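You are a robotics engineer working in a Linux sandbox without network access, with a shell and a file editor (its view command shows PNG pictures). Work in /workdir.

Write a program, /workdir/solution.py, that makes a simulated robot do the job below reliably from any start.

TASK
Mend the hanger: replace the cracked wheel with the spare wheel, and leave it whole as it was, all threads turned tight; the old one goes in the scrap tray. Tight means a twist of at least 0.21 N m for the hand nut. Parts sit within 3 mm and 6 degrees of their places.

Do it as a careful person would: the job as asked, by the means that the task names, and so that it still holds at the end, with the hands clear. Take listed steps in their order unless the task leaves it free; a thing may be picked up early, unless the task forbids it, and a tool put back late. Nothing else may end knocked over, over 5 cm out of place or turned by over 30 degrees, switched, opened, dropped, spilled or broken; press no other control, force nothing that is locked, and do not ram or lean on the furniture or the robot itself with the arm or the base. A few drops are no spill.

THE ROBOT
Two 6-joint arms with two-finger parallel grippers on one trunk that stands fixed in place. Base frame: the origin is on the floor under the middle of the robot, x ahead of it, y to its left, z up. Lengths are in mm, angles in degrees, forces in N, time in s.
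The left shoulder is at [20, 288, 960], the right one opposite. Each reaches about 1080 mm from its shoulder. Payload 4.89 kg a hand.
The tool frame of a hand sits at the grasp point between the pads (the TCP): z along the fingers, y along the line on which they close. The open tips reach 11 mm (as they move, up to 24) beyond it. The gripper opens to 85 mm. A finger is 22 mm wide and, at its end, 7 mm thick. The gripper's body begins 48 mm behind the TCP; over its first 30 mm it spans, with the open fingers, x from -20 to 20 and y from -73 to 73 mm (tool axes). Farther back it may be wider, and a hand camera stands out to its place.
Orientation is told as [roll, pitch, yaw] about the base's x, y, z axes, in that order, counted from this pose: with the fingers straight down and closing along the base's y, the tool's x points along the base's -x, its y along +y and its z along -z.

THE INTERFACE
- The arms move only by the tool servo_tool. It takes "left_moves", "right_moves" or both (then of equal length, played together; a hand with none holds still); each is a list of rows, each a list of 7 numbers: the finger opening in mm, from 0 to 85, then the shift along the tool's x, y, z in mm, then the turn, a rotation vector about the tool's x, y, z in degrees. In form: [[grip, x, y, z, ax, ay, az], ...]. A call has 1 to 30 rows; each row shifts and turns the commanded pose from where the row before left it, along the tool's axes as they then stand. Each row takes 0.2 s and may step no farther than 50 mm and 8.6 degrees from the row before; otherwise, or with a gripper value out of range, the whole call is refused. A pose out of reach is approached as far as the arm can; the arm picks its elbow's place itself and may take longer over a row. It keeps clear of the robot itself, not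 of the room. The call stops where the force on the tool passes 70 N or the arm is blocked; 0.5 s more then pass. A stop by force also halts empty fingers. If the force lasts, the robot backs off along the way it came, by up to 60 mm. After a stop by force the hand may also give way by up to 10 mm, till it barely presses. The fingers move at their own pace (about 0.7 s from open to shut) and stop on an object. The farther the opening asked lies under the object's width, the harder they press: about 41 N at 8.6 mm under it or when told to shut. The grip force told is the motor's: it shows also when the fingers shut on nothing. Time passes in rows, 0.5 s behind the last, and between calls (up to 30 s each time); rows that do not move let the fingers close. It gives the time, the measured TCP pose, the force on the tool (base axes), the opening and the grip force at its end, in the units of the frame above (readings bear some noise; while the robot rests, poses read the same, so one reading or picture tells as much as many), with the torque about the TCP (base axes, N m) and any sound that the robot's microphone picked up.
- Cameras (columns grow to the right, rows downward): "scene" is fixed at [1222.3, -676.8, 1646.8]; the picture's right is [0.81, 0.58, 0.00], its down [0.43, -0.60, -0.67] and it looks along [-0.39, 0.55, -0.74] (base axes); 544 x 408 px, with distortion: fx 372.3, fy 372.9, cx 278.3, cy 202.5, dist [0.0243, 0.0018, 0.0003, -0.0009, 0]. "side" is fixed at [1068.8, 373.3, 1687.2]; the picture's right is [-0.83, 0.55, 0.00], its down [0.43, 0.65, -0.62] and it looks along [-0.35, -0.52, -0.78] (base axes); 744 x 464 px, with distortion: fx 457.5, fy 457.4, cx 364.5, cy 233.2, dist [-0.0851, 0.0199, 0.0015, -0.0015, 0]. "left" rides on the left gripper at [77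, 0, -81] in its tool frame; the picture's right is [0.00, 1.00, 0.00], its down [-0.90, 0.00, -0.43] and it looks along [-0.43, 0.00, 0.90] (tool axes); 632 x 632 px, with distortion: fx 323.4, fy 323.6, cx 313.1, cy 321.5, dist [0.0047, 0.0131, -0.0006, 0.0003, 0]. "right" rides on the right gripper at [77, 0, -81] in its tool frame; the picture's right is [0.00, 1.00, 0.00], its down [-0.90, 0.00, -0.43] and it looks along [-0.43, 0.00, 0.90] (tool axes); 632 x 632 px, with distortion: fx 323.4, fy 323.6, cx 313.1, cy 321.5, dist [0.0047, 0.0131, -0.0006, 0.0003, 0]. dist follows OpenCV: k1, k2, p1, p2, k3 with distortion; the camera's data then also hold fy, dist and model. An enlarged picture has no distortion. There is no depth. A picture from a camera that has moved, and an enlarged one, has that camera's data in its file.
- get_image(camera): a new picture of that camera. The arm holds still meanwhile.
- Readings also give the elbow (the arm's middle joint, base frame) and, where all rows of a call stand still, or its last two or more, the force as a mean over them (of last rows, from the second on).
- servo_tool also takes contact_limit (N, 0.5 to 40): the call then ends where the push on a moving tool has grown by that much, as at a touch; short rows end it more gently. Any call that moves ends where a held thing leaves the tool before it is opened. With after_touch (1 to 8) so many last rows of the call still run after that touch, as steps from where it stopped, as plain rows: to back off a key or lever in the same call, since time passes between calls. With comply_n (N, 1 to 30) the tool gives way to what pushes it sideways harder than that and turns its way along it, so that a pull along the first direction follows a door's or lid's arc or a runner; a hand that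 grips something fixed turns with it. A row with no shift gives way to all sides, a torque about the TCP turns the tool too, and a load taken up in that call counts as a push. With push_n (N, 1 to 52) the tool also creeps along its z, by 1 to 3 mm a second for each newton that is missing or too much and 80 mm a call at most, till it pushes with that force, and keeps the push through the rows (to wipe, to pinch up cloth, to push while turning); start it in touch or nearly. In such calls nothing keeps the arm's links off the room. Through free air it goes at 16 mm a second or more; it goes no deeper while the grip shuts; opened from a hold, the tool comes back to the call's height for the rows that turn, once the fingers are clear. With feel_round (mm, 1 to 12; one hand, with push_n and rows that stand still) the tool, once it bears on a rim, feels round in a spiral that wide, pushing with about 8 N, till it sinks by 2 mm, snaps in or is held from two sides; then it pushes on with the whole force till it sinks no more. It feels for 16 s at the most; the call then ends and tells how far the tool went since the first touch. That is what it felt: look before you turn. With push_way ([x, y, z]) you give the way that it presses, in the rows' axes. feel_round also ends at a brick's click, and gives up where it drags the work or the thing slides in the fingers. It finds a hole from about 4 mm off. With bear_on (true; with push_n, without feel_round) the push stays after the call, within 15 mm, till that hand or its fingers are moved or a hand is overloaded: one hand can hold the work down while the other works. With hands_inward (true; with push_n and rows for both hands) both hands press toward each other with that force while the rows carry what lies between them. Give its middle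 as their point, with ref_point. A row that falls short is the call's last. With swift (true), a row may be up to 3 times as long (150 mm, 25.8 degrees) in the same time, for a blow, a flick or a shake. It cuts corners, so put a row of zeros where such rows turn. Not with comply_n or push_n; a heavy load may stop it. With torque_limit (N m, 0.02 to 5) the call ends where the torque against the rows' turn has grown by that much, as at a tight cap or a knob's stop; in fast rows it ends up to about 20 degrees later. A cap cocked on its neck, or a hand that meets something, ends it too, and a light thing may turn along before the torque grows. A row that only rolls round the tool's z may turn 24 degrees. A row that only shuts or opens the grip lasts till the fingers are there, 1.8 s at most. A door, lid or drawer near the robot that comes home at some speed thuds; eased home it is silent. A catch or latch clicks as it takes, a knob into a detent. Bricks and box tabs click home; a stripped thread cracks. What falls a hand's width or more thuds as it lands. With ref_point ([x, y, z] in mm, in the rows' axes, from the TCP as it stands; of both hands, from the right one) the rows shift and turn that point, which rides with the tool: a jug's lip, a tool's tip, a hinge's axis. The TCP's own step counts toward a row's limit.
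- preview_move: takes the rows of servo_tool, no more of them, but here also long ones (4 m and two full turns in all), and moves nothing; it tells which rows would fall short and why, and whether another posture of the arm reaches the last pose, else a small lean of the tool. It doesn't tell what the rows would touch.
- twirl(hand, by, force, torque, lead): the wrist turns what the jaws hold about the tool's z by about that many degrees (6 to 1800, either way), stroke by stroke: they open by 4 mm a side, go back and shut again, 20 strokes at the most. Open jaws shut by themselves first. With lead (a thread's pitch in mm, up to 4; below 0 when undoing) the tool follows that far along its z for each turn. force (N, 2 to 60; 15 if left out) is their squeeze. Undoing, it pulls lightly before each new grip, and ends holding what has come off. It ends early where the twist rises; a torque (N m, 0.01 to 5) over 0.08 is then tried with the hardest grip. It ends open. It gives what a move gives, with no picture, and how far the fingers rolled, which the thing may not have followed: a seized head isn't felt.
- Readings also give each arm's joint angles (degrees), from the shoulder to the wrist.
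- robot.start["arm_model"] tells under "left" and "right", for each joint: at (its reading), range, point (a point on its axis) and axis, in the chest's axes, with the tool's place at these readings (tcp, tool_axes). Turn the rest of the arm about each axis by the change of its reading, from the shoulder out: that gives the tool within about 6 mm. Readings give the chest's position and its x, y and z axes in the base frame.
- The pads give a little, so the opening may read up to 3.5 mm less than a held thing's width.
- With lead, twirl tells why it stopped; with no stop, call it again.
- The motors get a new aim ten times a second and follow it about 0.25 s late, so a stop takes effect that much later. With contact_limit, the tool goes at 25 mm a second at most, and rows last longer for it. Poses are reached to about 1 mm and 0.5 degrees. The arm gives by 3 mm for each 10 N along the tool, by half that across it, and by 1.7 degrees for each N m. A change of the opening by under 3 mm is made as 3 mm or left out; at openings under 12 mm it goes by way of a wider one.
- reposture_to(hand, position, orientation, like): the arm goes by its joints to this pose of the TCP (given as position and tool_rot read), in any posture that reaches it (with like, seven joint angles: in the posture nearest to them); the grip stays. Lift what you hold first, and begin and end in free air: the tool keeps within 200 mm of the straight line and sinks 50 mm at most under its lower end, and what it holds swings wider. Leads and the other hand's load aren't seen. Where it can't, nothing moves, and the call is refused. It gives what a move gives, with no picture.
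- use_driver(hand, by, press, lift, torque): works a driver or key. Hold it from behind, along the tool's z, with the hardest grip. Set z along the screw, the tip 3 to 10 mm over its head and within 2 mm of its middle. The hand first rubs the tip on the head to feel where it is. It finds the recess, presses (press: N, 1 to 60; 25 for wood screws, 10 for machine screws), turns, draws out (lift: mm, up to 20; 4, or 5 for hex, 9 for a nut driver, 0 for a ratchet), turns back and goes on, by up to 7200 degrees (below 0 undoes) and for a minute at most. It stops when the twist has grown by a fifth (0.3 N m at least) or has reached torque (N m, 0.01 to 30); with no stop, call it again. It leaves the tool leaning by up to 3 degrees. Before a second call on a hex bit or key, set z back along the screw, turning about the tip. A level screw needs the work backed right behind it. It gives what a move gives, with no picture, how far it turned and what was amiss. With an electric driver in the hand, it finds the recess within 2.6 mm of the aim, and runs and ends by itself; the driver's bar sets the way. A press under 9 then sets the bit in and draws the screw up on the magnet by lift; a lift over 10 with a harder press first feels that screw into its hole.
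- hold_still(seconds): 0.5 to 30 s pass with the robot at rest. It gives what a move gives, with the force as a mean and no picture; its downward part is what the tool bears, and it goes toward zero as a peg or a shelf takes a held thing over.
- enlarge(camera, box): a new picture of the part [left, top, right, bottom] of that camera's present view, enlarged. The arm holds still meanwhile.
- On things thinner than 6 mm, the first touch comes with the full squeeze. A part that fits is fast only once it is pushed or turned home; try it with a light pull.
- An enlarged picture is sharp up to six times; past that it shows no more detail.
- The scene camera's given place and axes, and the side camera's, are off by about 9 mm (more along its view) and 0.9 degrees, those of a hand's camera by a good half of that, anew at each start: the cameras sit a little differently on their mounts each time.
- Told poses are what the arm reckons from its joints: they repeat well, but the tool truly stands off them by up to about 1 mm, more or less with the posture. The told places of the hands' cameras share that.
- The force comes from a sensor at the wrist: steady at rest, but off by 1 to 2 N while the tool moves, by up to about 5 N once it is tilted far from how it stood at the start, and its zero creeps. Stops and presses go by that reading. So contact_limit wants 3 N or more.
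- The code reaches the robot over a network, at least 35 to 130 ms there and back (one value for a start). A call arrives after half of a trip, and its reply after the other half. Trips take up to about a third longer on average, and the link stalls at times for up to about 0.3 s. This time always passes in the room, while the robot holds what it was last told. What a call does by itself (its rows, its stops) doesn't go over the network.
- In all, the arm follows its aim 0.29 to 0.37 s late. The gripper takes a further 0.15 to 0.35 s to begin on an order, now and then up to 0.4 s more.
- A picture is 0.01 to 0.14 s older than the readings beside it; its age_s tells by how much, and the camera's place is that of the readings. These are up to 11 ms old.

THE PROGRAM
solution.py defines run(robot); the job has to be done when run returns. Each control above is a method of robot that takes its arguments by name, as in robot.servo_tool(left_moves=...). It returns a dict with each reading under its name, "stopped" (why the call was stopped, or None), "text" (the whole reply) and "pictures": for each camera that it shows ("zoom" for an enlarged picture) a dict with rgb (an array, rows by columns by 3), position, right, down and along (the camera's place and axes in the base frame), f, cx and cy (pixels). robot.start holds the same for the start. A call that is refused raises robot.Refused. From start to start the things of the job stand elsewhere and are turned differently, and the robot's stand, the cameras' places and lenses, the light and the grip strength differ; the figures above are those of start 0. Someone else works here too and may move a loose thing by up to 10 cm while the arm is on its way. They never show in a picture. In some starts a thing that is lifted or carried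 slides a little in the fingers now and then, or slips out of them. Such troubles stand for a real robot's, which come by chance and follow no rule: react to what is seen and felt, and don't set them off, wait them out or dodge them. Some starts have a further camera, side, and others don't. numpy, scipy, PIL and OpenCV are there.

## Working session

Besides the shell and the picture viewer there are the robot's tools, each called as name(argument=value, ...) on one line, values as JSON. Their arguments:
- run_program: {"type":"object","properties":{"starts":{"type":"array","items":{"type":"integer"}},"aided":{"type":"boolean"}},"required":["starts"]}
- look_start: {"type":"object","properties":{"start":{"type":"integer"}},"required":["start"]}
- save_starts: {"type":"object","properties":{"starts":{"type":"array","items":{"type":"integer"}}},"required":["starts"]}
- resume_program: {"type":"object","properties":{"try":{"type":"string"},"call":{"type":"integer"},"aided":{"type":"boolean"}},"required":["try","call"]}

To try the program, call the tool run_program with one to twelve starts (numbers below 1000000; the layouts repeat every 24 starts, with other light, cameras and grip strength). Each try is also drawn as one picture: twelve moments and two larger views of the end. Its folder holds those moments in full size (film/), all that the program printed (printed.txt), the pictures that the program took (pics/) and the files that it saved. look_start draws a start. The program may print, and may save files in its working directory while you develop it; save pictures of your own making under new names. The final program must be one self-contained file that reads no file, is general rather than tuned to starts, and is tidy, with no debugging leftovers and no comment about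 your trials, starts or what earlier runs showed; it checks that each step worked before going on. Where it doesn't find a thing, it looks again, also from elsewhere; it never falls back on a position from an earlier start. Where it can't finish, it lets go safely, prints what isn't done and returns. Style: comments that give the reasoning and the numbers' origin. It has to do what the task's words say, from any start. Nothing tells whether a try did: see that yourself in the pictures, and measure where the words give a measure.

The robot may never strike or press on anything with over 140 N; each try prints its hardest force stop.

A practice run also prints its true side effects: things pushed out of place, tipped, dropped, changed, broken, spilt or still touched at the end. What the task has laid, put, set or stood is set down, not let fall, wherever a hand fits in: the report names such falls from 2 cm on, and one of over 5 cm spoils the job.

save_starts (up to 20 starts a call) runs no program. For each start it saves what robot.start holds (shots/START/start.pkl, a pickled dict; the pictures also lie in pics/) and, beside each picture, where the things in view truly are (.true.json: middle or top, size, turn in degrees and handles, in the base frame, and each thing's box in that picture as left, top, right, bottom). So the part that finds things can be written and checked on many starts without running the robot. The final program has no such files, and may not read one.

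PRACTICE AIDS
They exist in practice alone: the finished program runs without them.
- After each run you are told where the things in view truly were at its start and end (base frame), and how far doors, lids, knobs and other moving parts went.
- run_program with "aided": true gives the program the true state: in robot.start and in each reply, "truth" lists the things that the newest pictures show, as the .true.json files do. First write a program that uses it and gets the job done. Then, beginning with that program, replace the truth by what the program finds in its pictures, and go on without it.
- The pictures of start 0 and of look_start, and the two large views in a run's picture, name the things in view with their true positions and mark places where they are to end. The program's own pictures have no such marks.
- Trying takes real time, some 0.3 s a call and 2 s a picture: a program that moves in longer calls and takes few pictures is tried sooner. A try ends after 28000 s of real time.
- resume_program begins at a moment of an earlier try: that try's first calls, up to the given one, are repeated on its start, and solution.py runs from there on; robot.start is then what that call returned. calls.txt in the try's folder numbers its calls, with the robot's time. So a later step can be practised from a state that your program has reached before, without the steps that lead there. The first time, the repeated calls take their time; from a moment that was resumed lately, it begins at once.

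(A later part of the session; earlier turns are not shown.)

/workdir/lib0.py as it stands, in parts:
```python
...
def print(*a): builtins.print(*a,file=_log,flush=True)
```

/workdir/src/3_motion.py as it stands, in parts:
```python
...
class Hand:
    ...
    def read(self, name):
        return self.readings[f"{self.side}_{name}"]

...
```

```bash
cd /workdir; sed -n 351,700p src/5_job.py; cat src/dev.py src/0_head.py
```

```text
            raise Mishap(f"the {self.held.kind.name} slipped out")

    def check_grip(self, view):
        """See whether the held part has slid or turned between the pads."""
        self.check_held()
        tool, expected = self.hand.pose, self.carried(self.hand.pose)

        def fitted(x=0, z=0, angle=0):
            waist = Pose(expected.pose([0, 0, expected.kind.waist]), tool.R)
            slide = waist * Pose([x, 0, z], turn([0, angle, 0])) * waist.inverse()
            trial = expected.at(slide * expected.pose)
            return fit([view], trial, [], BETWEEN_PADS, tool.R), trial

        quality, seen = fitted()
        if quality < 0.85:
            wider = max((fitted(x, z, angle) for x in (-6, 0, 6) for z in (-4, 0, 4)
                         for angle in range(-30, 31, 6)), key=lambda option: option[0])
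            if wider[0] > quality + 0.15:
                quality, seen = wider
        # Along its line of sight the camera is good to 2 mm only.
        slide, sight = seen.middle - expected.middle, unit(expected.middle - view.camera.p)
        doubt = np.clip(slide @ sight, -2, 2) * sight
        tilt = (expected.pose.inverse() * seen.pose).tilt
        note("in hand", expected.kind.name, round(quality, 2), slide @ tool.R, round(tilt, 1), norm(slide - doubt), expected.middle, truth(seen)); snap(view, [seen])  #dev
        if quality > FOUND and tilt > (3 if expected.kind is PLATE else 5):
            self.grip = seen.pose.moved(-doubt).inverse() * tool
        elif quality > FOUND and norm(slide - doubt) > 1.2:
            self.grip = expected.pose.moved(slide - doubt).inverse() * tool

    def lower(self, aim, force):
        """Down till the held part bears on something. Returns how far over the aim that is."""
        hand = self.hand
        if not hand.move(hand.pose.at_height(aim.p[2] - 9), 2.5, contact_limit=force):
            raise Mishap(f"the {self.held.kind.name} found nothing to stand on")
        note("lowered", self.held.kind.name, hand.pose.p - aim.p, hand.read("force"))  #dev
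        return hand.pose.p[2] - aim.p[2]

    def thread(self, aim):
        """Lower the held part over its stud. It can catch on the stud's end, its shoulder or
        the wheel, 6.5 mm over its seat at the least: then try harder, and from all round."""
        high = self.lower(aim, 4)
        for k in range(10):
            if high < 3.5:
                break
            aside = turn([0, 0, 137.5 * k])[:, 0] * 0.85 * math.sqrt(k)
            self.hand.move(aim.moved(aside + (high + 2) * UP), 1)
            high = self.lower(aim, 9)
        return high

    def put(self, support, offsets):
        """Set the held part down at one of some (cost, offset) pairs from its support."""
        bench, hand, part = self.bench, self.hand, self.held
        opening = part.kind.width + 6
        for _ in range(5):
            before = support.pose
            goals = [(cost, before * offset) for cost, offset in offsets]
            pose = bench.hand_at(part, goals, self.grip, opening)[1]
            if pose is None:
                bench.blocked.append(goals[0][1] * self.grip)
                raise Mishap(f"the hand can't get to where the {part.kind.name} goes")
            final = self.carried(pose)
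            self.travel(self.above(pose, final))
            view = self.camera.close_up(final.pose.at_height(bench.level + 40).p, 100)
            self.check_grip(view)
            if support is bench.top or self.confirm(support, view):
                final.pose = support.pose * before.inverse() * final.pose
                aim = final.pose * self.grip
                if aim.near(pose):
                    break
        else:
            raise Mishap(f"the {support.kind.name} doesn't stay in one place")
        hand.move(self.above(aim, final))
        if support is bench.hanger:
            hand.settle(self.above(aim, final))
            arrived = self.thread(aim) < 3.5
        else:
            arrived = self.lower(aim, 5) < 6
        self.check_held()
        if not arrived:
            bench.blocked.append(aim)
            raise Mishap(f"the {part.kind.name} doesn't go down to its place")
        hand.set_opening(opening)
        part.pose, self.held = final.pose.moved((hand.pose.p - aim.p) * [1, 1, 0]), None
        hand.move(self.above(hand.pose, final), 10)

    def transfer(self, part, support, offsets):
        if not self.held:
            self.take(part, [(cost, support.pose * offset) for cost, offset in offsets])
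        self.put(support, offsets)

    def park(self, part):
        self.transfer(part, self.bench.top, ways_down(self.bench.free_spot(part), part.kind))
        if part.pose.tilt > 5:
            self.hunt(part)

    def deliver(self, part, support, offset):
        """Bring a part to its place. What has toppled, or is still in the hand after a mishap,
        is first stood on the bench for a fresh grip."""
        for _ in range(4):
            if self.held or self.bench.placed(part).pose.tilt > TOPPLED:
                self.park(self.held or part)
        self.transfer(part, support, turned(Pose(offset), part.kind))

    def scrap(self, wheel):
        tray = self.bench.tray
        if self.held or tray.gap(self.bench.placed(wheel).middle[None]) > -8:
            self.deliver(wheel, tray, [0, 0, TRAY_FLOOR])

    def fit_on(self, part, stud):
        """Put a part on its stud, and see that it sits there."""
        bench = self.bench
        if part.stud != stud:
            self.deliver(part, bench.hanger, [stud, 0, part.seat])
            view = self.camera.close_up(part.middle, 100)
            if self.confirm(bench.hanger, view) and self.confirm(part, view):
                note("   offset", (bench.hanger.pose.inverse() * part.pose).p)  #dev
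                bench.mount(part, bench.stud_under(part))
        if part.stud != stud:
            raise Mishap(f"the {part.kind.name} doesn't sit in its place")

    # ------------------------------------------------------------ the nuts

    def regrip(self, nut, yaw):
        """Open, swing round to a yaw and take the nut again."""
        hand, rows = self.hand, []
        if hand.opening < NUT.width:
            hand.opening = NUT.width + 8
            rows.append(hand.row())
        rows += hand.roll_rows(hand.yaw - yaw, 24)
        rows.append(hand.row([0, 0, hand.pose.p[2] - self.bench.on_nut(nut)[2]]))
        hand.opening = NUT.width - SQUEEZE
        hand.run(rows + [hand.row()])
        if not hand.holds(NUT):
            raise Mishap("the fingers missed the nut")

    def twist(self, nut, angle, rate, **limits):
        """Turn the gripped nut, on with a positive angle, and keep count of it."""
        hand, before = self.hand, self.hand.yaw
        try:
            return hand.run(hand.roll_rows(angle, rate, PITCH), **limits)
        finally:
            nut.undone += hand.yaw - before
            note("   twist", round(nut.undone), hand.read("position"), hand.read("force"), hand.read("torque"), hand.read("width"))  #dev

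    def loosen(self, nut):
        """A sixth of a turn takes all the tension out."""
        self.reach_for(nut)
        low, high = self.bench.swing(nut)
        note("swing", low, high)  #dev
        while nut.undone < 50:
            self.regrip(nut, np.clip(self.hand.yaw, low, max(low, high - 60)))
            self.twist(nut, -min(60, high - low), 8)
        self.leave()

    def unscrew(self, nut):
        """Turn a nut off, till a light pull no longer brings the hanger's weight along."""
        hand, (low, high) = self.hand, self.bench.swing(nut)
        empty = hand.rest()[0][2]
        while nut.undone < FREE + 4 * 360:
            self.regrip(nut, low)
            self.twist(nut, low - high, 24)
            if nut.undone > FREE + 180:
                hand.run([hand.row([0, 0, -2])] * 2)
                pull = empty - hand.rest()[0][2]
                note("pull", pull)  #dev
                if pull < 2:
                    nut.undone = FREE
                    return
                hand.run([hand.row([0, 0, 2])] * 2)
        raise Failure("a nut doesn't come off its stud")

    def run_down(self, nut):
        """Spin a nut on till half a turn is left. Beyond that the loose frame would turn along."""
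        self.reach_for(nut)
        low, high = self.bench.swing(nut)
        while nut.undone > 220:
            self.regrip(nut, high)
            if self.twist(nut, min(high - low, nut.undone - 180), 24, torque_limit=0.12):
                break
        self.leave()

    def tighten(self, nut):
        hand = self.hand
        self.reach_for(nut)
        low, high = self.bench.swing(nut)
        zero, twist = hand.rest()[1][2], 0.0
        while twist < TIGHT:
            if nut.undone < -FREE:
                raise Failure("a nut turns without getting tight")
            if hand.opening > NUT.width or hand.yaw < low + 4:
                self.regrip(nut, high)
            if twist < 0.12:
                self.twist(nut, hand.yaw - low, 7, torque_limit=0.14)
            else:               # the twist grows by about 0.012 N m a degree
                self.twist(nut, 3, 3)
            twist = hand.rest()[1][2] - zero
            note("tight?", round(nut.undone), round(twist, 3))  #dev
        nut.undone = 0.0
        self.leave()
        top = self.bench.placed(nut).pose([0, 0, NUT.height])
        high = self.touch(top) - top[2]
        note("nut top", high)  #dev
        if high > 2.5:
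            raise Failure("a nut has jammed over its seat")

    def leave(self):
        """Let go of a nut and rise clear of it."""
        hand = self.hand
        hand.set_opening(NUT.width + 12)
        hand.move(hand.pose.at_height(self.bench.level + CARRY + grip_on(NUT, 0).p[2]), 15)
        self.bench.hanger.kind = assembled(self.bench.parts)

    def with_frame_held(self, work, nuts):
        """Work on the nuts while the left hand presses the frame's stem to the bench.

        Alone the frame spins at 0.15 N m. On the stem, 80 mm from either nut, 20 N hold it.
        """
        bench, helper = self.bench, self.helper
        self.hand.opening = NUT.width + 14
        self.stand_over(bench.hanger.pose.p, 120, -150)
        if not self.confirm(bench.hanger):
            raise Mishap("the hanger has been moved")
        pose, helper.opening = bench.stem_hold(), ASTRIDE
        note("hold", pose.p, hand_angles(pose), spare_reach("left", pose))  #dev
        near, far = pose.moved(12 * UP), pose.moved(40 * UP - 130 * pose.R[:, 2])
        try:
            helper.move(far)
            helper.move(near, 20)
            helper.settle(near)
            touched = helper.move(pose.moved(-6 * UP), 2, contact_limit=4)
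            note("held", helper.pose.p - pose.p)  #dev
            if not touched or abs(helper.pose.p[2] - pose.p[2]) > 3.5:
                raise Mishap("the left hand missed the frame")
            helper.run([helper.row()] * 5, push_n=20, push_way=list(-pose.R[2]), bear_on=True)
            bench.helper = np.concatenate([Body(kind, helper.pose).surface()
                                           for kind in (hand_kind(ASTRIDE), WRIST)])
            for nut in nuts:
                work(nut)
        finally:
            bench.helper = np.empty((0, 3))
            helper.move(helper.pose.moved(20 * UP), 8)
            helper.move(far)
            helper.move(HELPER_REST)

    # ------------------------------------------------------------ the whole

    def inspect(self, wheel):
        """A last look at the tray and at the hanger."""
        for body in (self.bench.tray, wheel, self.bench.hanger):
            self.stand_over(body.pose.p, 150, -20)
            self.confirm(body)
            if body is wheel:
                self.scrap(wheel)
        self.travel(OVERVIEWS[1])

    def get_clear(self):
        """Open the hand and raise it over all that stands near the hanger."""
        hand, self.held = self.hand, None
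        hand.set_opening(min(hand.read("width") + 6, 85))
        hand.move(hand.pose.at_height(max(hand.pose.p[2], self.bench.level + CARRY + 30)), 10)

    def recover(self):
        """After a mishap: get clear, with the part if it is still held, else look for it."""
        hand, part = self.hand, self.held
        hand.rest()
        self.bench.hanger.kind = assembled(self.bench.parts)
        if part and hand.holds(part.kind):
            if self.carried(hand.pose).lowest < self.bench.level + CARRY - 2:
                self.raise_held()
        elif part:
            part.pose = flat(self.carried(hand.pose).middle).at_height(self.bench.level)
            self.get_clear()
            self.hunt(part)
        else:
            self.get_clear()

    def attempt(self, step, *arguments):
        reason = None
        for _ in range(7):
            try:
                if reason and self.bench.level:
                    self.recover()
                return step(*arguments)
            except Mishap as mishap:
                reason = str(mishap)
                note("MISHAP", reason); snap(self.camera.picture(), []); note(truth())  #dev
        raise Failure(reason)

    def give_up(self):
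        """Set down what is held, on a free spot or else right here, and get clear."""
        with suppress(Mishap):
            if self.held:
                self.park(self.held)
        with suppress(Mishap):
            if self.held:
                self.lower(self.hand.pose.at_height(self.bench.level + 20), 5)
        with suppress(Mishap):
            if self.bench.level:
                self.get_clear()

    def steps(self):
        """What is to be done, in order, as (words, method, arguments...)."""
        bench = self.bench
        yield "find the hanger, the spare wheel and the tray", self.look_round
        cracked, plate = bench.part(CRACKED), bench.part(PLATE)
        stud = cracked.stud
        bush, collar = bench.part(BUSH, stud), bench.part(COLLAR, stud)
        nuts = [bench.part(NUT, x) for x in STUDS]
        yield "loosen the nuts", self.with_frame_held, self.loosen, nuts[::-1]
        for part in (*nuts, plate, collar, bush):
            yield f"take off the {part.kind.name}", self.park, part
        yield "put the cracked wheel in the tray", self.scrap, cracked
        for part, x in ((bench.spare, stud), (bush, stud), (collar, stud), (plate, 0.0)):
            yield f"fit the {part.kind.name}", self.fit_on, part, x
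        for nut, x in zip(nuts[::-1], STUDS[::-1]):
            yield "set a nut on its stud", self.fit_on, nut, x
            yield "run the nut down", self.run_down, nut
        yield "tighten the nuts", self.with_frame_held, self.tighten, nuts
        yield "check the work", self.inspect, cracked


def run(robot):
    job = Job(robot)
    steps = job.steps()
    for words, *step in steps:
        note("=====", words)  #dev
        try:
            job.attempt(*step)
        except Failure as failure:
            job.give_up()
            print(f"Stopped, since {failure}.")
            print("Not done:", "; ".join([words] + [later for later, *_ in steps]))
            print(DEV["mishaps"])  #dev
            return
    print("The hanger is mended and the cracked wheel is in the tray.")
    print(DEV["r"]["t"], DEV["mishaps"])  #dev
import time as _time
DEV = {"log": open("log.txt", "w"), "r": {}, "n": 0, "t0": _time.time(), "mishaps": []}
def note(*a):
    if a and a[0] == "MISHAP": DEV["mishaps"].append((DEV["r"].get("t"), a[1][:70]))
    f = lambda x: np.round(x, 1).tolist() if isinstance(x, np.ndarray) else round(float(x), 2) if isinstance(x, float) else x
    print(DEV["r"].get("t"), *map(f, a), file=DEV["log"], flush=True)
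def truth(body=None):
    T = [t for t in DEV["r"].get("truth", []) if "size" in t and "centre" in t]
    if body is None:
        return [(t["name"], t["centre"], t.get("tilt")) for t in T if max(t["size"]) < 150 and t["centre"][0] < 1000]
    if not T: return ""
    if body.kind.name == "hanger":
        T = [t for t in T if t["name"] == "hanger frame"]
        return T and ("TRUE", flat(T[0]["centre"], T[0]["yaw"])([0, 33.5, 0])[:2].round(1).tolist(), T[0]["yaw"])
    t = min(T, key=lambda t: norm(body.middle - t["centre"]))
    return "TRUE", t["name"], t["centre"], t.get("tilt")
def snap(v, bodies, others=()):
    im = (255 * (v.rgb[..., ::-1] / 255.) ** 0.8).astype(np.uint8).copy()
    for b in bodies:
        for u in v.project(b.pose(v.edges(b, others)[0])):
            cv2.circle(im, tuple(np.round(u * 16).astype(int).tolist()), 14, (0, 255, 0), -1, cv2.LINE_AA, 4)
    DEV["n"] += 1
    cv2.imwrite("s%03d_%04d.jpg" % (DEV["n"], DEV["r"].get("t", 0)), im)
"""Mend the door hanger: swap its cracked wheel for the spare.

The hanger lies on its back. Each of its two studs carries a wheel, a bush and a collar; a side
plate and two hand nuts go over both. The right hand does the work and the looking. The left
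one presses the loose frame to the bench while nuts are broken free and made tight.

Things are found by fitting their known shapes to the hand camera's pictures, afresh before
each grasp and each setting down. Grips are checked by their width, seats by their height and
nuts by their twist.
"""
```

```bash
cd /workdir; cat src/2_vision.py
```

```text
# ---------------------------------------------------------------- seeing

# A tone is lightness, red over green and green over blue. In logarithms, exposure and colour
# cast only add constants to these.
TONES = np.float32([[1 / 3, 1 / 3, 1 / 3], [1, -1, 0], [0, 1, -1]]).T
# Ranges of lightness and of red over blue, as logarithms of their ratio to the bench's wood.
# They are wide because a part may lie in the arm's shadow or mirror the lamp.
COLOURS = {"black": ((-9, -0.3), (-9, -0.12)), "steel": ((-1.0, 9), (-9, -0.14)),
           "white": ((-0.5, 9), (-9, -0.1)), "brown": ((-9, 0.2), (-0.12, 0.4)),
           "bronze": ((-9, 9), (0.12, 9)), "red": ((-9, 0.3), (0.3, 9))}


class Mount:
    """How the hand camera truly sits, relative to its told pose."""

    def __init__(self):
        self.error = Pose()


class View:
    """A picture, free of distortion, with the camera's pose."""

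    def __init__(self, picture, mount, hand):
        self.mount = mount
        self.focus = np.array([picture["f"], picture.get("fy", picture["f"])], float)
        self.middle = np.array([picture["cx"], picture["cy"]], float)
        axes = np.column_stack([picture[key] for key in ("right", "down", "along")])
        self.told = Pose(picture["position"], Rotation.from_matrix(axes).as_matrix())
        rgb = np.ascontiguousarray(picture["rgb"], np.uint8)
        self.size = np.array(rgb.shape[1::-1])
        if picture.get("dist") is not None:
            lens = np.r_[np.c_[np.diag(self.focus), self.middle], [UP]]
            maps = cv2.initUndistortRectifyMap(lens, np.array(picture["dist"], float), None,
                                               lens, tuple(self.size.tolist()), cv2.CV_32FC1)
            rgb = cv2.remap(rgb, *maps, cv2.INTER_CUBIC, borderMode=cv2.BORDER_REPLICATE)
        self.rgb = rgb  #dev
        self.open = np.ones(rgb.shape[:2], np.uint8)        # where the hand isn't in the way
        for solid in hand.kind.solids:
            corners = self.project(hand.pose(solid.vertices))
            cv2.fillConvexPoly(self.open, cv2.convexHull(np.int32(corners)), 0)
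        self.open = cv2.erode(self.open, np.ones((9, 9)), borderValue=0)
        # The blur and the added 12 keep the grain down, above all in the dark.
        self.light = cv2.GaussianBlur(np.float32(rgb), (0, 0), 0.8) + 12
        self.wood = wood_tone(np.log(self.light[::4, ::4][self.open[::4, ::4] > 0]) @ TONES)

    @property
    def camera(self):
        return self.told * self.mount.error

    def project(self, points):
        local = self.camera.inverse()(points)
        return self.middle + self.focus * local[..., :2] / np.maximum(local[..., 2:], 1.0)

    def scale(self, point):
        """Pixels per mm at a point."""
        return self.focus[0] / max(self.camera.inverse()(point)[2], 1.0)

    def sample(self, pixels):
        """Red, green and blue at a 2-D array of pixels."""
        return cv2.remap(self.light, np.float32(pixels), None, cv2.INTER_LINEAR,
                         borderMode=cv2.BORDER_REPLICATE)

    def tones(self, grid):
        """Tones relative to the wood at a 2-D array of points."""
        return np.log(self.sample(self.project(grid))) @ TONES - self.wood

    def sees(self, points, bodies=()):
        """Which points are in the picture and hidden neither by the hand nor by the bodies."""
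        pixels = np.clip(self.project(points), 0, self.size - 1).astype(int)
        seen = self.open[pixels[..., 1], pixels[..., 0]] > 0
        for body in bodies:
            seen[seen] = ~body.hides(points[seen], self.camera.p)
        return seen

    def edges(self, body, others):
        """A body's visible outline: its own points and their normals in the picture."""
        points, tangents, _ = body.outline(self.camera.p)
        seen = self.sees(body.pose(points), [other for other in others if other is not body])
        points, tangents = points[seen], tangents[seen]
        along = self.project(body.pose(points + 0.1 * tangents)) - self.project(body.pose(points))
        along /= norm(along)[:, None] + 1e-12
        return points, np.c_[along[:, 1], -along[:, 0]]


def wood_tone(tones):
    """The bench's tone: the commonest one that is warmer than grey and less so than bronze."""
    warm = tones[(np.abs(tones[:, 1:] - [0.24, 0.26]) < [0.13, 0.18]).all(1)]
    if len(warm) < 50:
        return np.float32([np.median(tones[:, 0]), 0.2, 0.24])
    warmth = warm[:, 1] + warm[:, 2]
    return np.median(warm[warmth >= np.percentile(warmth, 30)], 0)


def coloured(tones, colour):
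    (darkest, lightest), (coldest, warmest) = COLOURS[colour]
    light, warmth = tones[..., 0], tones[..., 1] + tones[..., 2]
    return (light > darkest) & (light < lightest) & (warmth > coldest) & (warmth < warmest)


def wooden(tones):
    """Bare bench, in light or shade: half-way to the hue of grey things is the limit."""
    return (np.abs(tones[..., 1:]) < [0.08, 0.11]).all(-1)


def contrast(step):
    """Size of a step in tone. Colour counts double: shadows mostly change the lightness."""
    return norm(step * np.float32([1, 2, 2]))


def nearest_edges(view, pixels, normals, reach):
    """Offset along each normal to the likeliest edge, and how far that edge is trusted."""
    steps = np.arange(-math.ceil(reach) - 2, math.ceil(reach) + 3)
    lines = pixels[:, None] + steps[None, :, None] * normals[:, None]
    aside = np.c_[normals[:, 1], -normals[:, 0]][:, None]
    profile = sum(view.sample(lines + k * aside) for k in (-1.5, 0, 1.5)) / 3
    # One divisor for the whole line: a local one would draw blurred edges to their dark side.
    strength = contrast((profile[:, 2:] - profile[:, :-2]) / profile.mean(1)[:, None] @ TONES)
    before, here, after = strength[:, :-2], strength[:, 1:-1], strength[:, 2:]
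    liking = (here >= before) * (here > after) * np.sqrt(here)
    liking *= np.exp(-0.7 * (steps[2:-2] / reach) ** 2)
    best = np.arange(len(pixels)), liking.argmax(1)
    bend = np.minimum(before[best] - 2 * here[best] + after[best], -1e-6)
    offset = steps[2:-2][best[1]] + np.clip(0.5 * (before[best] - after[best]) / bend, -1, 1)
    return offset, (liking[best] > 0) * np.clip((here[best] - 0.03) / 0.12, 0, 1)


ON_BENCH = (0, 1, 5)            # freedoms, as indices into shift x, y, z and turn x, y, z
UPRIGHT = (0, 1, 2, 5)
BETWEEN_PADS = (0, 2, 4)
ANY_WAY = (0, 1, 2, 3, 4, 5)


def fit(views, body, others, freedoms=ON_BENCH, axes=np.eye(3), reaches=(3, 2, 1, 0.6), mount=None):
    """Shift a body (and the camera's mount) till its outline lies on edges in the pictures.

    Each round looks for edges within a shorter reach (mm). Returns the share of the
    visible outline that ends on an edge.
    """
    def apply(change, pose, error):
        full = np.zeros(6)
        full[list(freedoms)] = change[:len(freedoms)]
        body.pose = Pose(pose.p + axes @ full[:3], turn(axes @ full[3:]) @ pose.R)
        if mount:
            mount.error = error * Pose(change[-6:-3], turn(change[-3:]))

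    def misses(marks):
        return np.concatenate([((view.project(body.pose(points)) - goals) * across).sum(1)
                               for view, points, goals, across in marks])

    count = len(freedoms) + (6 if mount else 0)
    for reach in reaches:
        marks, trust, slack = [], [], []
        for view in views:
            points, normals = view.edges(body, others)
            if len(points):
                scale = view.scale(body.middle)
                pixels, span = view.project(body.pose(points)), max(reach * scale, 2.0)
                offset, weight = nearest_edges(view, pixels, normals, span)
                marks.append((view, points, pixels + offset[:, None] * normals, normals / scale))
                trust.append(weight)
                slack.append(np.full(len(points), span / scale))
        if sum(map(len, trust)) < 16:
            return 0.0
        trust, slack = np.concatenate(trust), np.concatenate(slack)
        state = body.pose, mount and mount.error
        start, slopes = misses(marks), []
        for nudge in 0.01 * np.eye(count):
            apply(nudge, *state)
            slopes.append((misses(marks) - start) / 0.01)
        slopes, miss = np.array(slopes).T, start
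        for softness in (1.0, 0.5, 0.3, 0.25, 0.25):      # stray edges count less and less
            weighted = slopes.T * trust / (1 + (miss / (softness * slack)) ** 2) * (reach / slack)
            change = -np.linalg.solve(weighted @ slopes + 0.02 * np.eye(count), weighted @ start)
            miss = start + slopes @ change
        apply(change, *state)
    return float(np.mean((np.abs(miss) < 0.6 * slack) & (trust > 0.15)))


def level_grid(centre, half, step):
    """A square of points on the level of its centre; the first index runs along x."""
    offsets = np.arange(-half, half + step, step)
    x, y = np.meshgrid(offsets, offsets, indexing="ij")
    return np.dstack([x, y, 0 * x]) + np.asarray(centre, float)


def edge_maps(tones):
    """For eight directions, where an edge runs that way within one cell (0 to 1)."""
    by_x, by_y = np.gradient(tones, axis=(0, 1))
    slopes = [contrast(math.cos(angle) * by_x + math.sin(angle) * by_y)
              for angle in np.arange(8) * math.pi / 8]
    return [cv2.dilate(np.clip((slopes[k - 4] - slopes[k]) / 0.08, 0, 1), np.ones((3, 3)))
            for k in range(8)]


def search(view, kind, pose, half, count=3, step=2.0):
    """The likeliest places for a thing, as (score, pose), best first.

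    The given pose is shifted by up to half each way and turned about the vertical. The score
    is the share of its outline that lies on edges, times the share that has its colour.
    """
    body = Body(kind, pose)
    points, tangents, owners = body.outline(body.middle + 1e4 * UP)
    centres = np.array([solid.vertices.mean(0) for solid in kind.solids])
    inward = (centres[owners] - points) @ pose.R.T * [1, 1, 0]
    points, tangents = points @ pose.R.T, tangents @ pose.R.T
    inner = points + 3 * inward / (norm(inward)[:, None] + 1e-6)
    margin = math.ceil(norm(points[:, :2]).max() / step) + 2
    grid = level_grid(pose.p, half + margin * step, step)
    size = len(grid) - 2 * margin

    marks, levels, paints = [], {}, {}
    for k in np.linspace(0, len(points) - 1, min(len(points), 80)).astype(int):
        z, colour = 3 * round(points[k, 2] / 3), kind.solids[owners[k]].colour
        if z not in levels:         # each height gets its own map, so parallax drops out
            tones, seen = view.tones(grid + z * UP), view.sees(grid + z * UP)
            levels[z] = tones, seen, [edges * seen for edges in edge_maps(tones)]
        tones, seen, edges = levels[z]
        if (z, colour) not in paints:
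            paints[z, colour] = np.float32(coloured(tones, colour) & seen)
        marks.append((k, edges, paints[z, colour]))

    def shifted(image, offset):
        i, j = margin + np.round(offset[:2] / step).astype(int)
        return image[i:i + size, j:j + size]

    period = kind.period if abs(pose.R[2, 2]) > 0.99 else 360
    best, best_yaw = np.zeros((2, size, size), np.float32)
    for yaw in np.arange(0, max(period, 1), math.degrees(2.5 / margin)):
        spin = turn([0, 0, yaw])
        on_edge, in_colour = np.zeros((2, size, size), np.float32)
        for k, edges, paint in marks:
            on_edge += shifted(edges[round((bearing(tangents[k]) + yaw) / 22.5) % 8],
                               spin @ points[k])
            in_colour += shifted(paint, spin @ inner[k])
        score = on_edge * in_colour / len(marks) ** 2
        best_yaw[score > best] = yaw
        best = np.maximum(best, score)
    # Clutter and print have edges everywhere, but no bare bench around them.
    bare = ndimage.uniform_filter(np.float32(wooden(view.tones(grid))), 2 * margin + 12)
    best *= np.interp(shifted(bare, np.zeros(2)), [0, 0.35], [0.5, 1])
    found = []
    for _ in range(count):
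        i, j = np.unravel_index(best.argmax(), best.shape)
        place = Pose(grid[i + margin, j + margin], turn([0, 0, best_yaw[i, j]]) @ pose.R)
        found.append((float(best[i, j]), place))
        cv2.circle(best, (int(j), int(i)), margin // 2, 0, -1)
    return found


def bench_level(views, centre):
    """The height at which neighbouring pictures agree best. Faint grain counts like print."""
    def agreement(z):
        grid = level_grid([*centre, z], 240, 4)
        maps = []
        for view in views:
            light = view.tones(grid)[..., 0]
            detail = ndimage.gaussian_filter(light, 0.8) - ndimage.gaussian_filter(light, 3)
            maps.append(np.tanh(detail / 0.02) * view.sees(grid))
        # The camera's mount may be twisted by a degree or two: that is a cell along x.
        return max(sum((np.roll(one, slip, 0) * other).sum() for one, other in zip(maps, maps[1:]))
                   for slip in (-1, 0, 1))

    rough = max(np.arange(650.0, 1050, 8), key=agreement)
    return max(rough + np.arange(-7, 8), key=agreement)


def leaflet_points(views, centre):
    """Points on the tall leaflet, an A3 board that faces the robot and leans back by 27 degrees.

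    It is found by the two edges that meet in its lower corner on the centre's side: white
    within, darker without. Where nothing fits that, there are no points.
    """
    grid = level_grid(centre, 480, 5)[50:-50]
    away = np.where(grid[..., 1:2] > centre[1], 1, -1)
    best, points = 0.4, np.empty((0, 3))
    for yaw in range(-9, 10, 3):
        axes = turn([0, 0, yaw]) @ turn([0, 27, 0])
        along, up = away * axes[:, 1], axes[:, 2]
        marks = [(k * up, along) for k in range(20, 300, 36)]
        marks += [(k * along, up) for k in range(15, 100, 25)]
        hits, looks = np.zeros((2, *grid.shape[:2]))
        for view in views:
            for offset, inward in marks:
                within, without = (view.tones(grid + offset + k * inward) for k in (5, -5))
                seen = view.sees(grid + offset)
                step = np.clip((within - without) @ np.float32([1, -1, -1]) / 0.3, 0, 1)
                hits += seen * step * coloured(within, "white")
                looks += seen
        score = hits / np.maximum(looks, 1.5 * len(marks))
        at = np.unravel_index(score.argmax(), score.shape)
        if score[at] > best:
            best = score[at]
            points = np.array([grid[at] + a * along[at] + b * up
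                               for a in range(0, 421, 20) for b in range(0, 301, 10)])
    note("leaflet", best, points[:1])  #dev
    return points
```

```bash
cd /workdir; ls runs | tail -15; ls runs/015_start48 | head -20; awk '/tighten the nuts/{f=1} f' runs/015_start48/log.txt | cut -c1-190 | head -70
```

```text
014_start1
014_start11
014_start6
015_start48
015_start49
015_start50
015_start51
015_start52
015_start53
015_start59
015_start61
015_start64
015_start66
015_start70
015_start71
calls.txt
film.png
log.txt
printed.txt
s001_0017.jpg
s002_0023.jpg
s003_0027.jpg
s004_0030.jpg
s005_0051.jpg
s006_0069.jpg
s007_0085.jpg
s008_0109.jpg
s009_0207.jpg
s010_0222.jpg
s011_0321.jpg
s012_0336.jpg
s013_0348.jpg
s014_0364.jpg
s015_0377.jpg
s016_0395.jpg
795.2 ===== tighten the nuts
799.6 confirm hanger 0.82 1.0 [839.2, -102.4, 860.5] -97.3 moved [0.3, -0.4, 0.0] ('TRUE', [839.3, -102.1], -97.0)
799.6 hold [765.4, -91.8, 891.3] [-20.9, -35.0, 0.0] 168.94
813.1    stop left [765.3, -91.2, 891.2] [0.8, -0.3, 0.8] [0.04, 0.13, 0.02] stopped in row 9 (left hand): the force on the tool changed by as much as was asked; the commanded pose now lies 
813.1 held [-0.1, 0.6, -0.1]
817.6 confirm hanger 0.72 0.78 [839.4, -102.1, 860.5] -97.4 moved [0.2, 0.2, 0.0] ('TRUE', [839.3, -102.1], -97.0)
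831.1    twist 20 [845.1, -57.5, 939.4] [-4.6, -0.5, 0.7] [-0.05, -0.26, 0.05] 30.0
832.2 tight? 20 0.03
837.5    stop right [845.4, -57.7, 939.5] [-2.4, 0.3, 0.2] [-0.08, -0.02, -0.16] stopped in row 4 (right hand): the torque grew by the amount asked; the commanded pose is now the measured on
837.5    twist 0 [845.4, -57.7, 939.5] [-2.4, 0.3, 0.2] [-0.08, -0.02, -0.16] 30.0
838.6 tight? 0 -0.07
839.4    stop right [846.2, -57.9, 939.4] [0.3, 0.6, 0.9] [0.04, -0.06, -0.18] stopped in row 2 (right hand): the torque grew by the amount asked; the commanded pose is now the measured one
839.4    twist -1 [846.2, -57.9, 939.4] [0.3, 0.6, 0.9] [0.04, -0.06, -0.18] 29.7
840.5 tight? -1 -0.09
841.3    stop right [845.7, -57.7, 939.7] [-0.5, 0.1, 0.5] [0.02, -0.11, -0.27] stopped in row 2 (right hand): the torque grew by the amount asked; the commanded pose is now the measured one
841.3    twist -2 [845.7, -57.7, 939.7] [-0.5, 0.1, 0.5] [0.02, -0.11, -0.27] 29.1
842.4 tight? -2 -0.07
843.2    stop right [845.9, -57.8, 939.8] [1.6, 0.5, 0.1] [-0.03, -0.03, -0.29] stopped in row 2 (right hand): the torque grew by the amount asked; the commanded pose is now the measured one
843.2    twist -3 [845.9, -57.8, 939.8] [1.6, 0.5, 0.1] [-0.03, -0.03, -0.29] 29.7
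844.3 tight? -3 -0.1
845.1    stop right [845.6, -57.7, 939.8] [1.8, -0.1, -0.1] [-0.07, 0.02, -0.3] stopped in row 2 (right hand): the torque grew by the amount asked; the commanded pose is now the measured one
845.1    twist -4 [845.6, -57.7, 939.8] [1.8, -0.1, -0.1] [-0.07, 0.02, -0.3] 29.7
846.2 tight? -4 -0.08
847.0    stop right [845.7, -57.7, 939.8] [1.4, -0.1, -0.1] [0.04, 0.01, -0.31] stopped in row 2 (right hand): the torque grew by the amount asked; the commanded pose is now the measured one
847.0    twist -5 [845.7, -57.7, 939.8] [1.4, -0.1, -0.1] [0.04, 0.01, -0.31] 29.7
848.1 tight? -5 -0.11
848.9    stop right [845.2, -57.6, 939.8] [0.6, -0.1, 0.3] [0.03, -0.14, -0.33] stopped in row 2 (right hand): the torque grew by the amount asked; the commanded pose is now the measured one
848.9    twist -6 [845.2, -57.6, 939.8] [0.6, -0.1, 0.3] [0.03, -0.14, -0.33] 29.7
850.0 tight? -6 -0.17
850.8    stop right [845.6, -57.7, 939.8] [1.0, 0.4, 0.5] [-0.02, -0.15, -0.33] stopped in row 2 (right hand): the torque grew by the amount asked; the commanded pose is now the measured one
850.8    twist -7 [845.6, -57.7, 939.8] [1.0, 0.4, 0.5] [-0.02, -0.15, -0.33] 29.7
851.9 tight? -7 -0.1
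852.7    stop right [844.8, -57.4, 939.7] [0.1, -0.5, 0.2] [0.12, -0.04, -0.34] stopped in row 2 (right hand): the torque grew by the amount asked; the commanded pose is now the measured one
852.7    twist -8 [844.8, -57.4, 939.7] [0.1, -0.5, 0.2] [0.12, -0.04, -0.34] 29.7
853.8 tight? -8 -0.16
854.6    stop right [845.0, -57.5, 939.7] [0.6, -0.1, -0.2] [0.1, -0.08, -0.34] stopped in row 2 (right hand): the torque grew by the amount asked; the commanded pose is now the measured one
854.6    twist -9 [845.0, -57.5, 939.7] [0.6, -0.1, -0.2] [0.1, -0.08, -0.34] 29.7
855.7 tight? -9 -0.18
856.5    stop right [844.3, -57.3, 939.7] [0.1, -0.2, 0.3] [0.01, -0.02, -0.34] stopped in row 2 (right hand): the torque grew by the amount asked; the commanded pose is now the measured one
856.5    twist -10 [844.3, -57.3, 939.7] [0.1, -0.2, 0.3] [0.01, -0.02, -0.34] 29.7
857.6 tight? -10 -0.09
858.4    stop right [844.5, -57.3, 939.7] [2.4, 0.3, -0.6] [0.01, -0.04, -0.37] stopped in row 2 (right hand): the torque grew by the amount asked; the commanded pose is now the measured one
858.4    twist -11 [844.5, -57.3, 939.7] [2.4, 0.3, -0.6] [0.01, -0.04, -0.37] 29.7
859.5 tight? -11 -0.21
860.4    stop right [843.7, -57.0, 939.7] [-0.5, 0.8, 0.4] [0.02, -0.08, -0.37] stopped in row 2 (right hand): the torque grew by the amount asked; the commanded pose is now the measured one
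860.4    twist -12 [843.7, -57.0, 939.7] [-0.5, 0.8, 0.4] [0.02, -0.08, -0.37] 29.7
861.4 tight? -12 -0.24
862.2    stop right [844.1, -57.0, 939.7] [-0.5, -0.2, 0.0] [0.08, -0.1, -0.38] stopped in row 2 (right hand): the torque grew by the amount asked; the commanded pose is now the measured one
862.2    twist -13 [844.1, -57.0, 939.7] [-0.5, -0.2, 0.0] [0.08, -0.1, -0.38] 29.7
863.3 tight? -13 -0.13
864.1    stop right [844.1, -57.0, 939.7] [-1.1, 0.3, 0.3] [-0.02, 0.01, -0.39] stopped in row 2 (right hand): the torque grew by the amount asked; the commanded pose is now the measured one
864.1    twist -15 [844.1, -57.0, 939.7] [-1.1, 0.3, 0.3] [-0.02, 0.01, -0.39] 29.7
865.2 tight? -15 -0.27
866.0    stop right [844.4, -57.1, 939.7] [-1.5, 0.3, 0.0] [0.01, -0.1, -0.42] stopped in row 2 (right hand): the torque grew by the amount asked; the commanded pose is now the measured one
866.0    twist -16 [844.4, -57.1, 939.7] [-1.5, 0.3, 0.0] [0.01, -0.1, -0.42] 29.7
867.1 tight? -16 -0.24
868.0    stop right [844.3, -57.1, 939.7] [-0.6, -0.2, 0.9] [0.05, -0.07, -0.42] stopped in row 2 (right hand): the torque grew by the amount asked; the commanded pose is now the measured on
868.0    twist -17 [844.3, -57.1, 939.7] [-0.6, -0.2, 0.9] [0.05, -0.07, -0.42] 29.7
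869.0 tight? -17 -0.22
869.9    stop right [844.6, -57.2, 939.7] [-1.0, -0.5, 0.0] [0.09, -0.06, -0.4] stopped in row 2 (right hand): the torque grew by the amount asked; the commanded pose is now the measured one
869.9    twist -18 [844.6, -57.2, 939.7] [-1.0, -0.5, 0.0] [0.09, -0.06, -0.4] 29.7
870.9 tight? -18 -0.15
871.8    stop right [844.9, -57.3, 939.8] [-1.5, 0.1, 0.1] [-0.03, -0.14, -0.41] stopped in row 2 (right hand): the torque grew by the amount asked; the commanded pose is now the measured on
871.8    twist -19 [844.9, -57.3, 939.8] [-1.5, 0.1, 0.1] [-0.03, -0.14, -0.41] 29.7
872.8 tight? -19 -0.15
873.6    stop right [845.2, -57.4, 939.8] [-1.5, -0.1, 0.1] [0.03, -0.15, -0.41] stopped in row 2 (right hand): the torque grew by the amount asked; the commanded pose is now the measured on
873.6    twist -20 [845.2, -57.4, 939.8] [-1.5, -0.1, 0.1] [0.03, -0.15, -0.41] 29.7
874.7 tight? -20 -0.14
875.5    stop right [845.4, -57.5, 939.8] [-0.8, 0.1, -0.2] [-0.02, 0.0, -0.39] stopped in row 2 (right hand): the torque grew by the amount asked; the commanded pose is now the measured one
875.5    twist -22 [845.4, -57.5, 939.8] [-0.8, 0.1, -0.2] [-0.02, 0.0, -0.39] 29.7
```

```bash
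cd /workdir; cat > t14.py <<'EOF'
import re,sys,ast
import numpy as np
import matplotlib; matplotlib.use('Agg')
EOF
python3 t14.py 2>&1 | tail -1
cat > t14.py <<'EOF'
import re,sys,ast
import numpy as np
for s in sys.argv[1:]:
    L=open(f'runs/{s}/log.txt').read().split('tighten the nuts')[1].split('\n')
    out=[]
    for l in L:
        m=re.match(r'([\d.]+)\s+twist (-?\d+) (\[.*?\]) (\[.*?\]) (\[.*?\]) ([\d.]+)',l)
        if m: 
            p=ast.literal_eval(m[3]); out.append([float(m[1]),int(m[2]),p[0],p[1],p[2],ast.literal_eval(m[5])[2],None,float(m[6])])
        m=re.match(r'([\d.]+) tight\? (-?\d+) (\S+)',l)
        if m and out: out[-1][6]=float(m[3])
        if 'MISHAP' in l: out.append(l[:100]); break
    print(s,len(out))
    for k,o in enumerate(out):
        if k<4 or k%5==0 and k<130 or isinstance(o,str): print('  ',o)
EOF
python3 t14.py 015_start48 015_start50 015_start53 015_start64 015_start70; grep -il crack runs/015_start*/log.txt; grep -h -i -e 'sound' -e heard runs/015_start*/log.txt | cut -c1-200 | sort | uniq -c | sort -rn | head
```

```text
ModuleNotFoundError: No module named 'matplotlib'
015_start48 99
   [831.1, 20, 845.1, -57.5, 939.4, 0.05, 0.03, 30.0]
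   [837.5, 0, 845.4, -57.7, 939.5, -0.16, -0.07, 30.0]
   [839.4, -1, 846.2, -57.9, 939.4, -0.18, -0.09, 29.7]
   [841.3, -2, 845.7, -57.7, 939.7, -0.27, -0.07, 29.1]
   [845.1, -4, 845.6, -57.7, 939.8, -0.3, -0.08, 29.7]
   [854.6, -9, 845.0, -57.5, 939.7, -0.34, -0.18, 29.7]
   [864.1, -15, 844.1, -57.0, 939.7, -0.39, -0.27, 29.7]
   [873.6, -20, 845.2, -57.4, 939.8, -0.41, -0.14, 29.7]
   [883.2, -25, 845.7, -57.8, 939.9, -0.37, -0.16, 29.7]
   [892.7, -29, 844.8, -57.4, 939.9, -0.32, -0.2, 29.1]
   [902.1, -32, 844.1, -57.2, 939.7, -0.3, -0.12, 29.1]
   [911.6, -36, 843.2, -56.6, 940.0, -0.27, -0.13, 29.7]
   [921.1, -39, 842.5, -56.2, 940.1, -0.25, -0.07, 29.7]
   [930.7, -42, 841.5, -56.1, 939.9, -0.22, -0.06, 29.7]
   [940.2, -45, 841.0, -55.8, 940.2, -0.2, -0.13, 29.7]
   [949.7, -48, 839.6, -55.2, 940.0, -0.21, -0.07, 29.7]
   [959.2, -52, 839.1, -54.7, 940.0, -0.31, -0.23, 30.0]
   [968.7, -57, 838.5, -53.9, 940.3, -0.31, -0.13, 29.7]
   [978.2, -61, 838.5, -53.8, 940.2, -0.3, -0.21, 29.7]
   [987.7, -66, 837.7, -52.8, 940.0, -0.32, -0.22, 29.7]
   [997.2, -71, 837.5, -52.7, 939.8, -0.35, -0.12, 29.7]
   [1006.7, -75, 837.1, -52.1, 939.7, -0.3, -0.08, 29.7]
   [1016.2, -79, 836.0, -50.7, 939.3, -0.35, -0.19, 29.1]
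   1027.7 MISHAP stopped in row 3 (right hand): the held thing left the tool; the commanded pose is now
015_start50 61
   [879.7, 40, 733.7, -100.5, 938.3, 0.04, 0.01, 29.7]
   [886.8, -1, 733.9, -100.8, 939.7, -0.15, -0.07, 29.7]
   [888.9, -2, 733.9, -100.8, 939.7, -0.17, -0.09, 29.7]
   [891.0, -2, 733.8, -100.7, 939.7, -0.17, -0.12, 29.7]
   [895.2, -4, 733.8, -100.7, 939.6, -0.19, -0.08, 29.7]
   [905.6, -9, 733.5, -100.4, 939.6, -0.21, -0.11, 29.7]
   [916.1, -14, 733.1, -99.6, 939.9, -0.24, -0.13, 29.7]
   [926.6, -18, 732.7, -99.2, 939.7, -0.28, -0.11, 29.7]
   [937.1, -24, 732.4, -98.5, 939.6, -0.32, -0.19, 29.7]
   [947.5, -28, 731.7, -97.1, 939.5, -0.35, -0.11, 29.7]
   [958.0, -34, 731.4, -95.7, 939.6, -0.35, -0.08, 29.7]
   [968.4, -38, 731.0, -94.7, 939.7, -0.31, -0.11, 29.7]
   [978.8, -42, 731.0, -94.0, 939.7, -0.28, -0.01, 29.1]
   [989.2, -46, 731.0, -92.8, 939.7, -0.29, -0.12, 29.7]
   [1001.0, -91, 735.8, -84.2, 941.1, 0.03, 0.02, 19.9]
   1021.7 MISHAP the fingers missed the nut
015_start53 132
   [845.6, 36, 703.7, -124.7, 937.9, 0.06, 0.0, 29.2]
   [852.2, 2, 703.1, -124.5, 939.8, -0.15, -0.07, 30.0]
   [854.2, 0, 703.1, -124.5, 939.8, -0.16, -0.08, 30.0]
   [856.2, -1, 703.1, -124.4, 939.8, -0.17, -0.08, 30.0]
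   [860.0, -3, 703.0, -124.3, 939.8, -0.18, -0.1, 30.0]
   [869.8, -8, 702.6, -124.0, 939.8, -0.22, -0.11, 30.0]
   [879.5, -11, 702.3, -123.7, 939.6, -0.23, -0.12, 29.6]
   [889.2, -15, 701.8, -123.2, 939.9, -0.2, -0.09, 29.6]
   [898.9, -19, 701.7, -122.6, 939.7, -0.22, -0.12, 29.2]
   [908.6, -24, 701.4, -122.2, 939.7, -0.25, -0.13, 29.6]
   [918.3, -28, 701.4, -121.8, 939.7, -0.26, -0.12, 29.6]
   [928.1, -32, 701.1, -121.4, 939.8, -0.29, -0.15, 29.6]
   [937.7, -36, 700.8, -120.9, 939.6, -0.34, -0.15, 29.6]
   [947.4, -40, 700.2, -120.1, 939.3, -0.3, -0.07, 29.6]
   [957.1, -44, 699.8, -119.4, 939.3, -0.35, -0.13, 29.6]
   [966.8, -48, 699.6, -118.4, 939.2, -0.39, -0.15, 29.6]
   [976.5, -52, 699.1, -117.2, 939.2, -0.4, -0.17, 29.6]
   [986.2, -57, 699.0, -116.7, 939.2, -0.39, -0.2, 29.6]
   [995.9, -62, 699.5, -116.5, 939.1, -0.41, -0.11, 29.6]
   [1005.5, -65, 699.6, -115.9, 939.1, -0.32, -0.08, 29.6]
   [1015.2, -68, 699.4, -115.3, 939.2, -0.27, -0.11, 29.6]
   [1024.8, -72, 699.4, -115.2, 939.3, -0.36, -0.13, 30.0]
   [1034.5, -75, 699.1, -114.3, 939.2, -0.25, -0.07, 29.6]
   [1044.1, -79, 699.1, -113.9, 939.1, -0.27, -0.09, 29.6]
   [1053.7, -82, 699.3, -113.7, 939.5, -0.3, -0.1, 29.6]
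   [1063.5, -86, 699.4, -113.3, 939.3, -0.33, -0.18, 29.6]
   [1073.2, -90, 699.6, -112.8, 939.4, -0.33, -0.12, 29.6]
   [1083.0, -94, 699.8, -111.8, 939.3, -0.38, -0.15, 29.6]
   [1092.7, -98, 700.5, -109.0, 939.5, -0.32, -0.19, 28.8]
   1113.3 MISHAP the fingers missed the nut
015_start64 336
   [901.3, 28, 849.8, -26.8, 938.2, 0.03, 0.01, 29.7]
   [908.6, 2, 850.3, -26.5, 938.4, -0.16, -0.1, 29.9]
   [910.6, 1, 850.2, -26.5, 938.4, -0.17, -0.05, 29.9]
   [912.5, 0, 850.3, -26.5, 938.3, -0.18, -0.09, 29.9]
   [916.4, -2, 850.3, -26.5, 938.3, -0.21, -0.08, 29.9]
   [926.1, -6, 850.3, -26.6, 938.3, -0.26, -0.07, 29.9]
   [935.9, -10, 850.3, -26.6, 938.3, -0.27, -0.1, 29.9]
   [945.6, -14, 850.2, -26.7, 938.3, -0.28, -0.21, 29.9]
   [955.3, -18, 849.8, -26.6, 938.3, -0.23, -0.11, 29.7]
   [965.0, -22, 849.8, -26.5, 938.3, -0.24, -0.13, 29.7]
   [974.7, -26, 849.9, -26.6, 938.2, -0.23, -0.19, 29.7]
   [984.3, -30, 850.1, -26.7, 938.2, -0.29, -0.13, 29.7]
   [993.9, -33, 850.4, -26.8, 938.0, -0.32, -0.12, 29.7]
   [1003.6, -38, 850.4, -26.9, 938.0, -0.36, -0.26, 29.7]
   [1013.3, -41, 850.3, -26.9, 937.9, -0.37, -0.15, 29.7]
   [1023.0, -45, 850.1, -26.8, 937.8, -0.39, -0.2, 29.7]
   [1032.7, -50, 850.1, -27.0, 937.6, -0.43, -0.23, 29.7]
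   [1042.3, -55, 850.0, -27.0, 937.7, -0.43, -0.24, 29.7]
   [1052.1, -60, 850.0, -27.2, 937.7, -0.38, -0.22, 29.7]
   [1061.9, -63, 849.6, -26.9, 936.9, -0.31, -0.13, 29.3]
   [1071.5, -67, 849.4, -26.8, 936.4, -0.32, -0.16, 29.3]
   [1081.1, -71, 849.2, -26.5, 936.2, -0.31, -0.11, 29.7]
   [1090.8, -74, 849.1, -26.3, 935.8, -0.26, -0.12, 29.7]
   [1100.4, -78, 849.3, -27.0, 935.3, -0.37, -0.18, 29.7]
   [1110.1, -81, 849.2, -27.2, 934.8, -0.13, -0.04, 29.9]
   [1119.9, -87, 849.1, -27.0, 934.4, -0.15, -0.07, 29.9]
   [1129.6, -93, 849.4, -28.0, 934.3, -0.2, -0.09, 29.7]
   [1139.4, -97, 849.4, -28.4, 934.3, -0.12, -0.06, 29.7]
   [1149.1, -104, 849.0, -29.0, 934.4, -0.46, -0.18, 29.3]
   1572.3 MISHAP the fingers missed the nut
015_start70 75
   [1003.9, 35, 725.0, -67.7, 939.2, 0.03, -0.02, 29.6]
   [1010.7, -1, 724.5, -67.4, 939.6, -0.16, -0.06, 29.9]
   [1012.6, -2, 724.5, -67.4, 939.6, -0.18, -0.06, 29.9]
   [1014.5, -3, 724.4, -67.3, 939.6, -0.17, -0.06, 29.9]
   [1018.5, -5, 724.2, -67.1, 939.6, -0.19, -0.09, 29.9]
   [1028.1, -9, 724.0, -66.6, 939.6, -0.19, -0.07, 29.9]
   [1037.8, -15, 723.5, -65.9, 939.6, -0.16, -0.04, 29.6]
   [1047.3, -19, 723.4, -65.6, 939.5, -0.2, -0.06, 29.6]
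   [1056.9, -24, 723.2, -65.2, 939.5, -0.23, -0.07, 29.6]
   [1066.4, -28, 722.9, -64.4, 939.4, -0.25, -0.08, 29.6]
   [1075.9, -32, 722.6, -63.4, 939.6, -0.31, -0.12, 29.6]
   [1085.4, -37, 722.1, -62.1, 939.5, -0.33, -0.13, 29.6]
   [1094.9, -41, 722.2, -61.2, 939.6, -0.32, -0.15, 29.6]
   [1104.4, -45, 721.6, -60.2, 939.9, -0.3, -0.15, 29.6]
   [1113.9, -49, 721.8, -59.3, 939.8, -0.38, -0.16, 29.6]
   [1123.4, -53, 721.9, -58.9, 939.7, -0.33, -0.09, 29.2]
   [1132.9, -56, 721.5, -57.1, 939.7, -0.31, -0.11, 29.6]
   [1144.1, -103, 728.3, -48.8, 941.3, 0.04, 0.04, 20.1]
   1161.6 MISHAP the fingers missed the nut
runs/015_start48/log.txt
runs/015_start49/log.txt
runs/015_start50/log.txt
runs/015_start51/log.txt
runs/015_start52/log.txt
runs/015_start53/log.txt
runs/015_start59/log.txt
runs/015_start61/log.txt
runs/015_start64/log.txt
runs/015_start66/log.txt
runs/015_start70/log.txt
runs/015_start71/log.txt
```

```bash
cd /workdir; head -3 runs/015_start48/calls.txt | cut -c1-200; awk '{print}' runs/015_start48/calls.txt | grep -n -E ' (81[0-9]|82[0-9]|83[0-9])\.[0-9]' | cut -c1-220 | head -40
```

```text
1 0.1 s get_image
2 2.2 s servo_tool
3 3.7 s servo_tool
407:407 810.8 s servo_tool
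408:408 813.1 s servo_tool
409:409 814.7 s servo_tool
410:410 815.9 s servo_tool
411:411 817.6 s servo_tool
412:412 817.7 s enlarge
413:413 818.7 s servo_tool
414:414 820.5 s servo_tool
415:415 821.4 s servo_tool
416:416 822.5 s hold_still
417:417 825.9 s servo_tool
418:418 831.1 s servo_tool
419:419 832.2 s hold_still
420:420 836.0 s servo_tool
421:421 837.5 s servo_tool
422:422 838.6 s hold_still
423:423 839.4 s servo_tool
Batch 015 (aided 48-53,59,61,64,66,70,71): 0/12. tighten loops (48,50,53,64,70), travel falls short at tray (51,61), refused row (49), plate slipped next to hanger (52), tray not seen (59,70), bush toppled (66), spare confirm (71)
```

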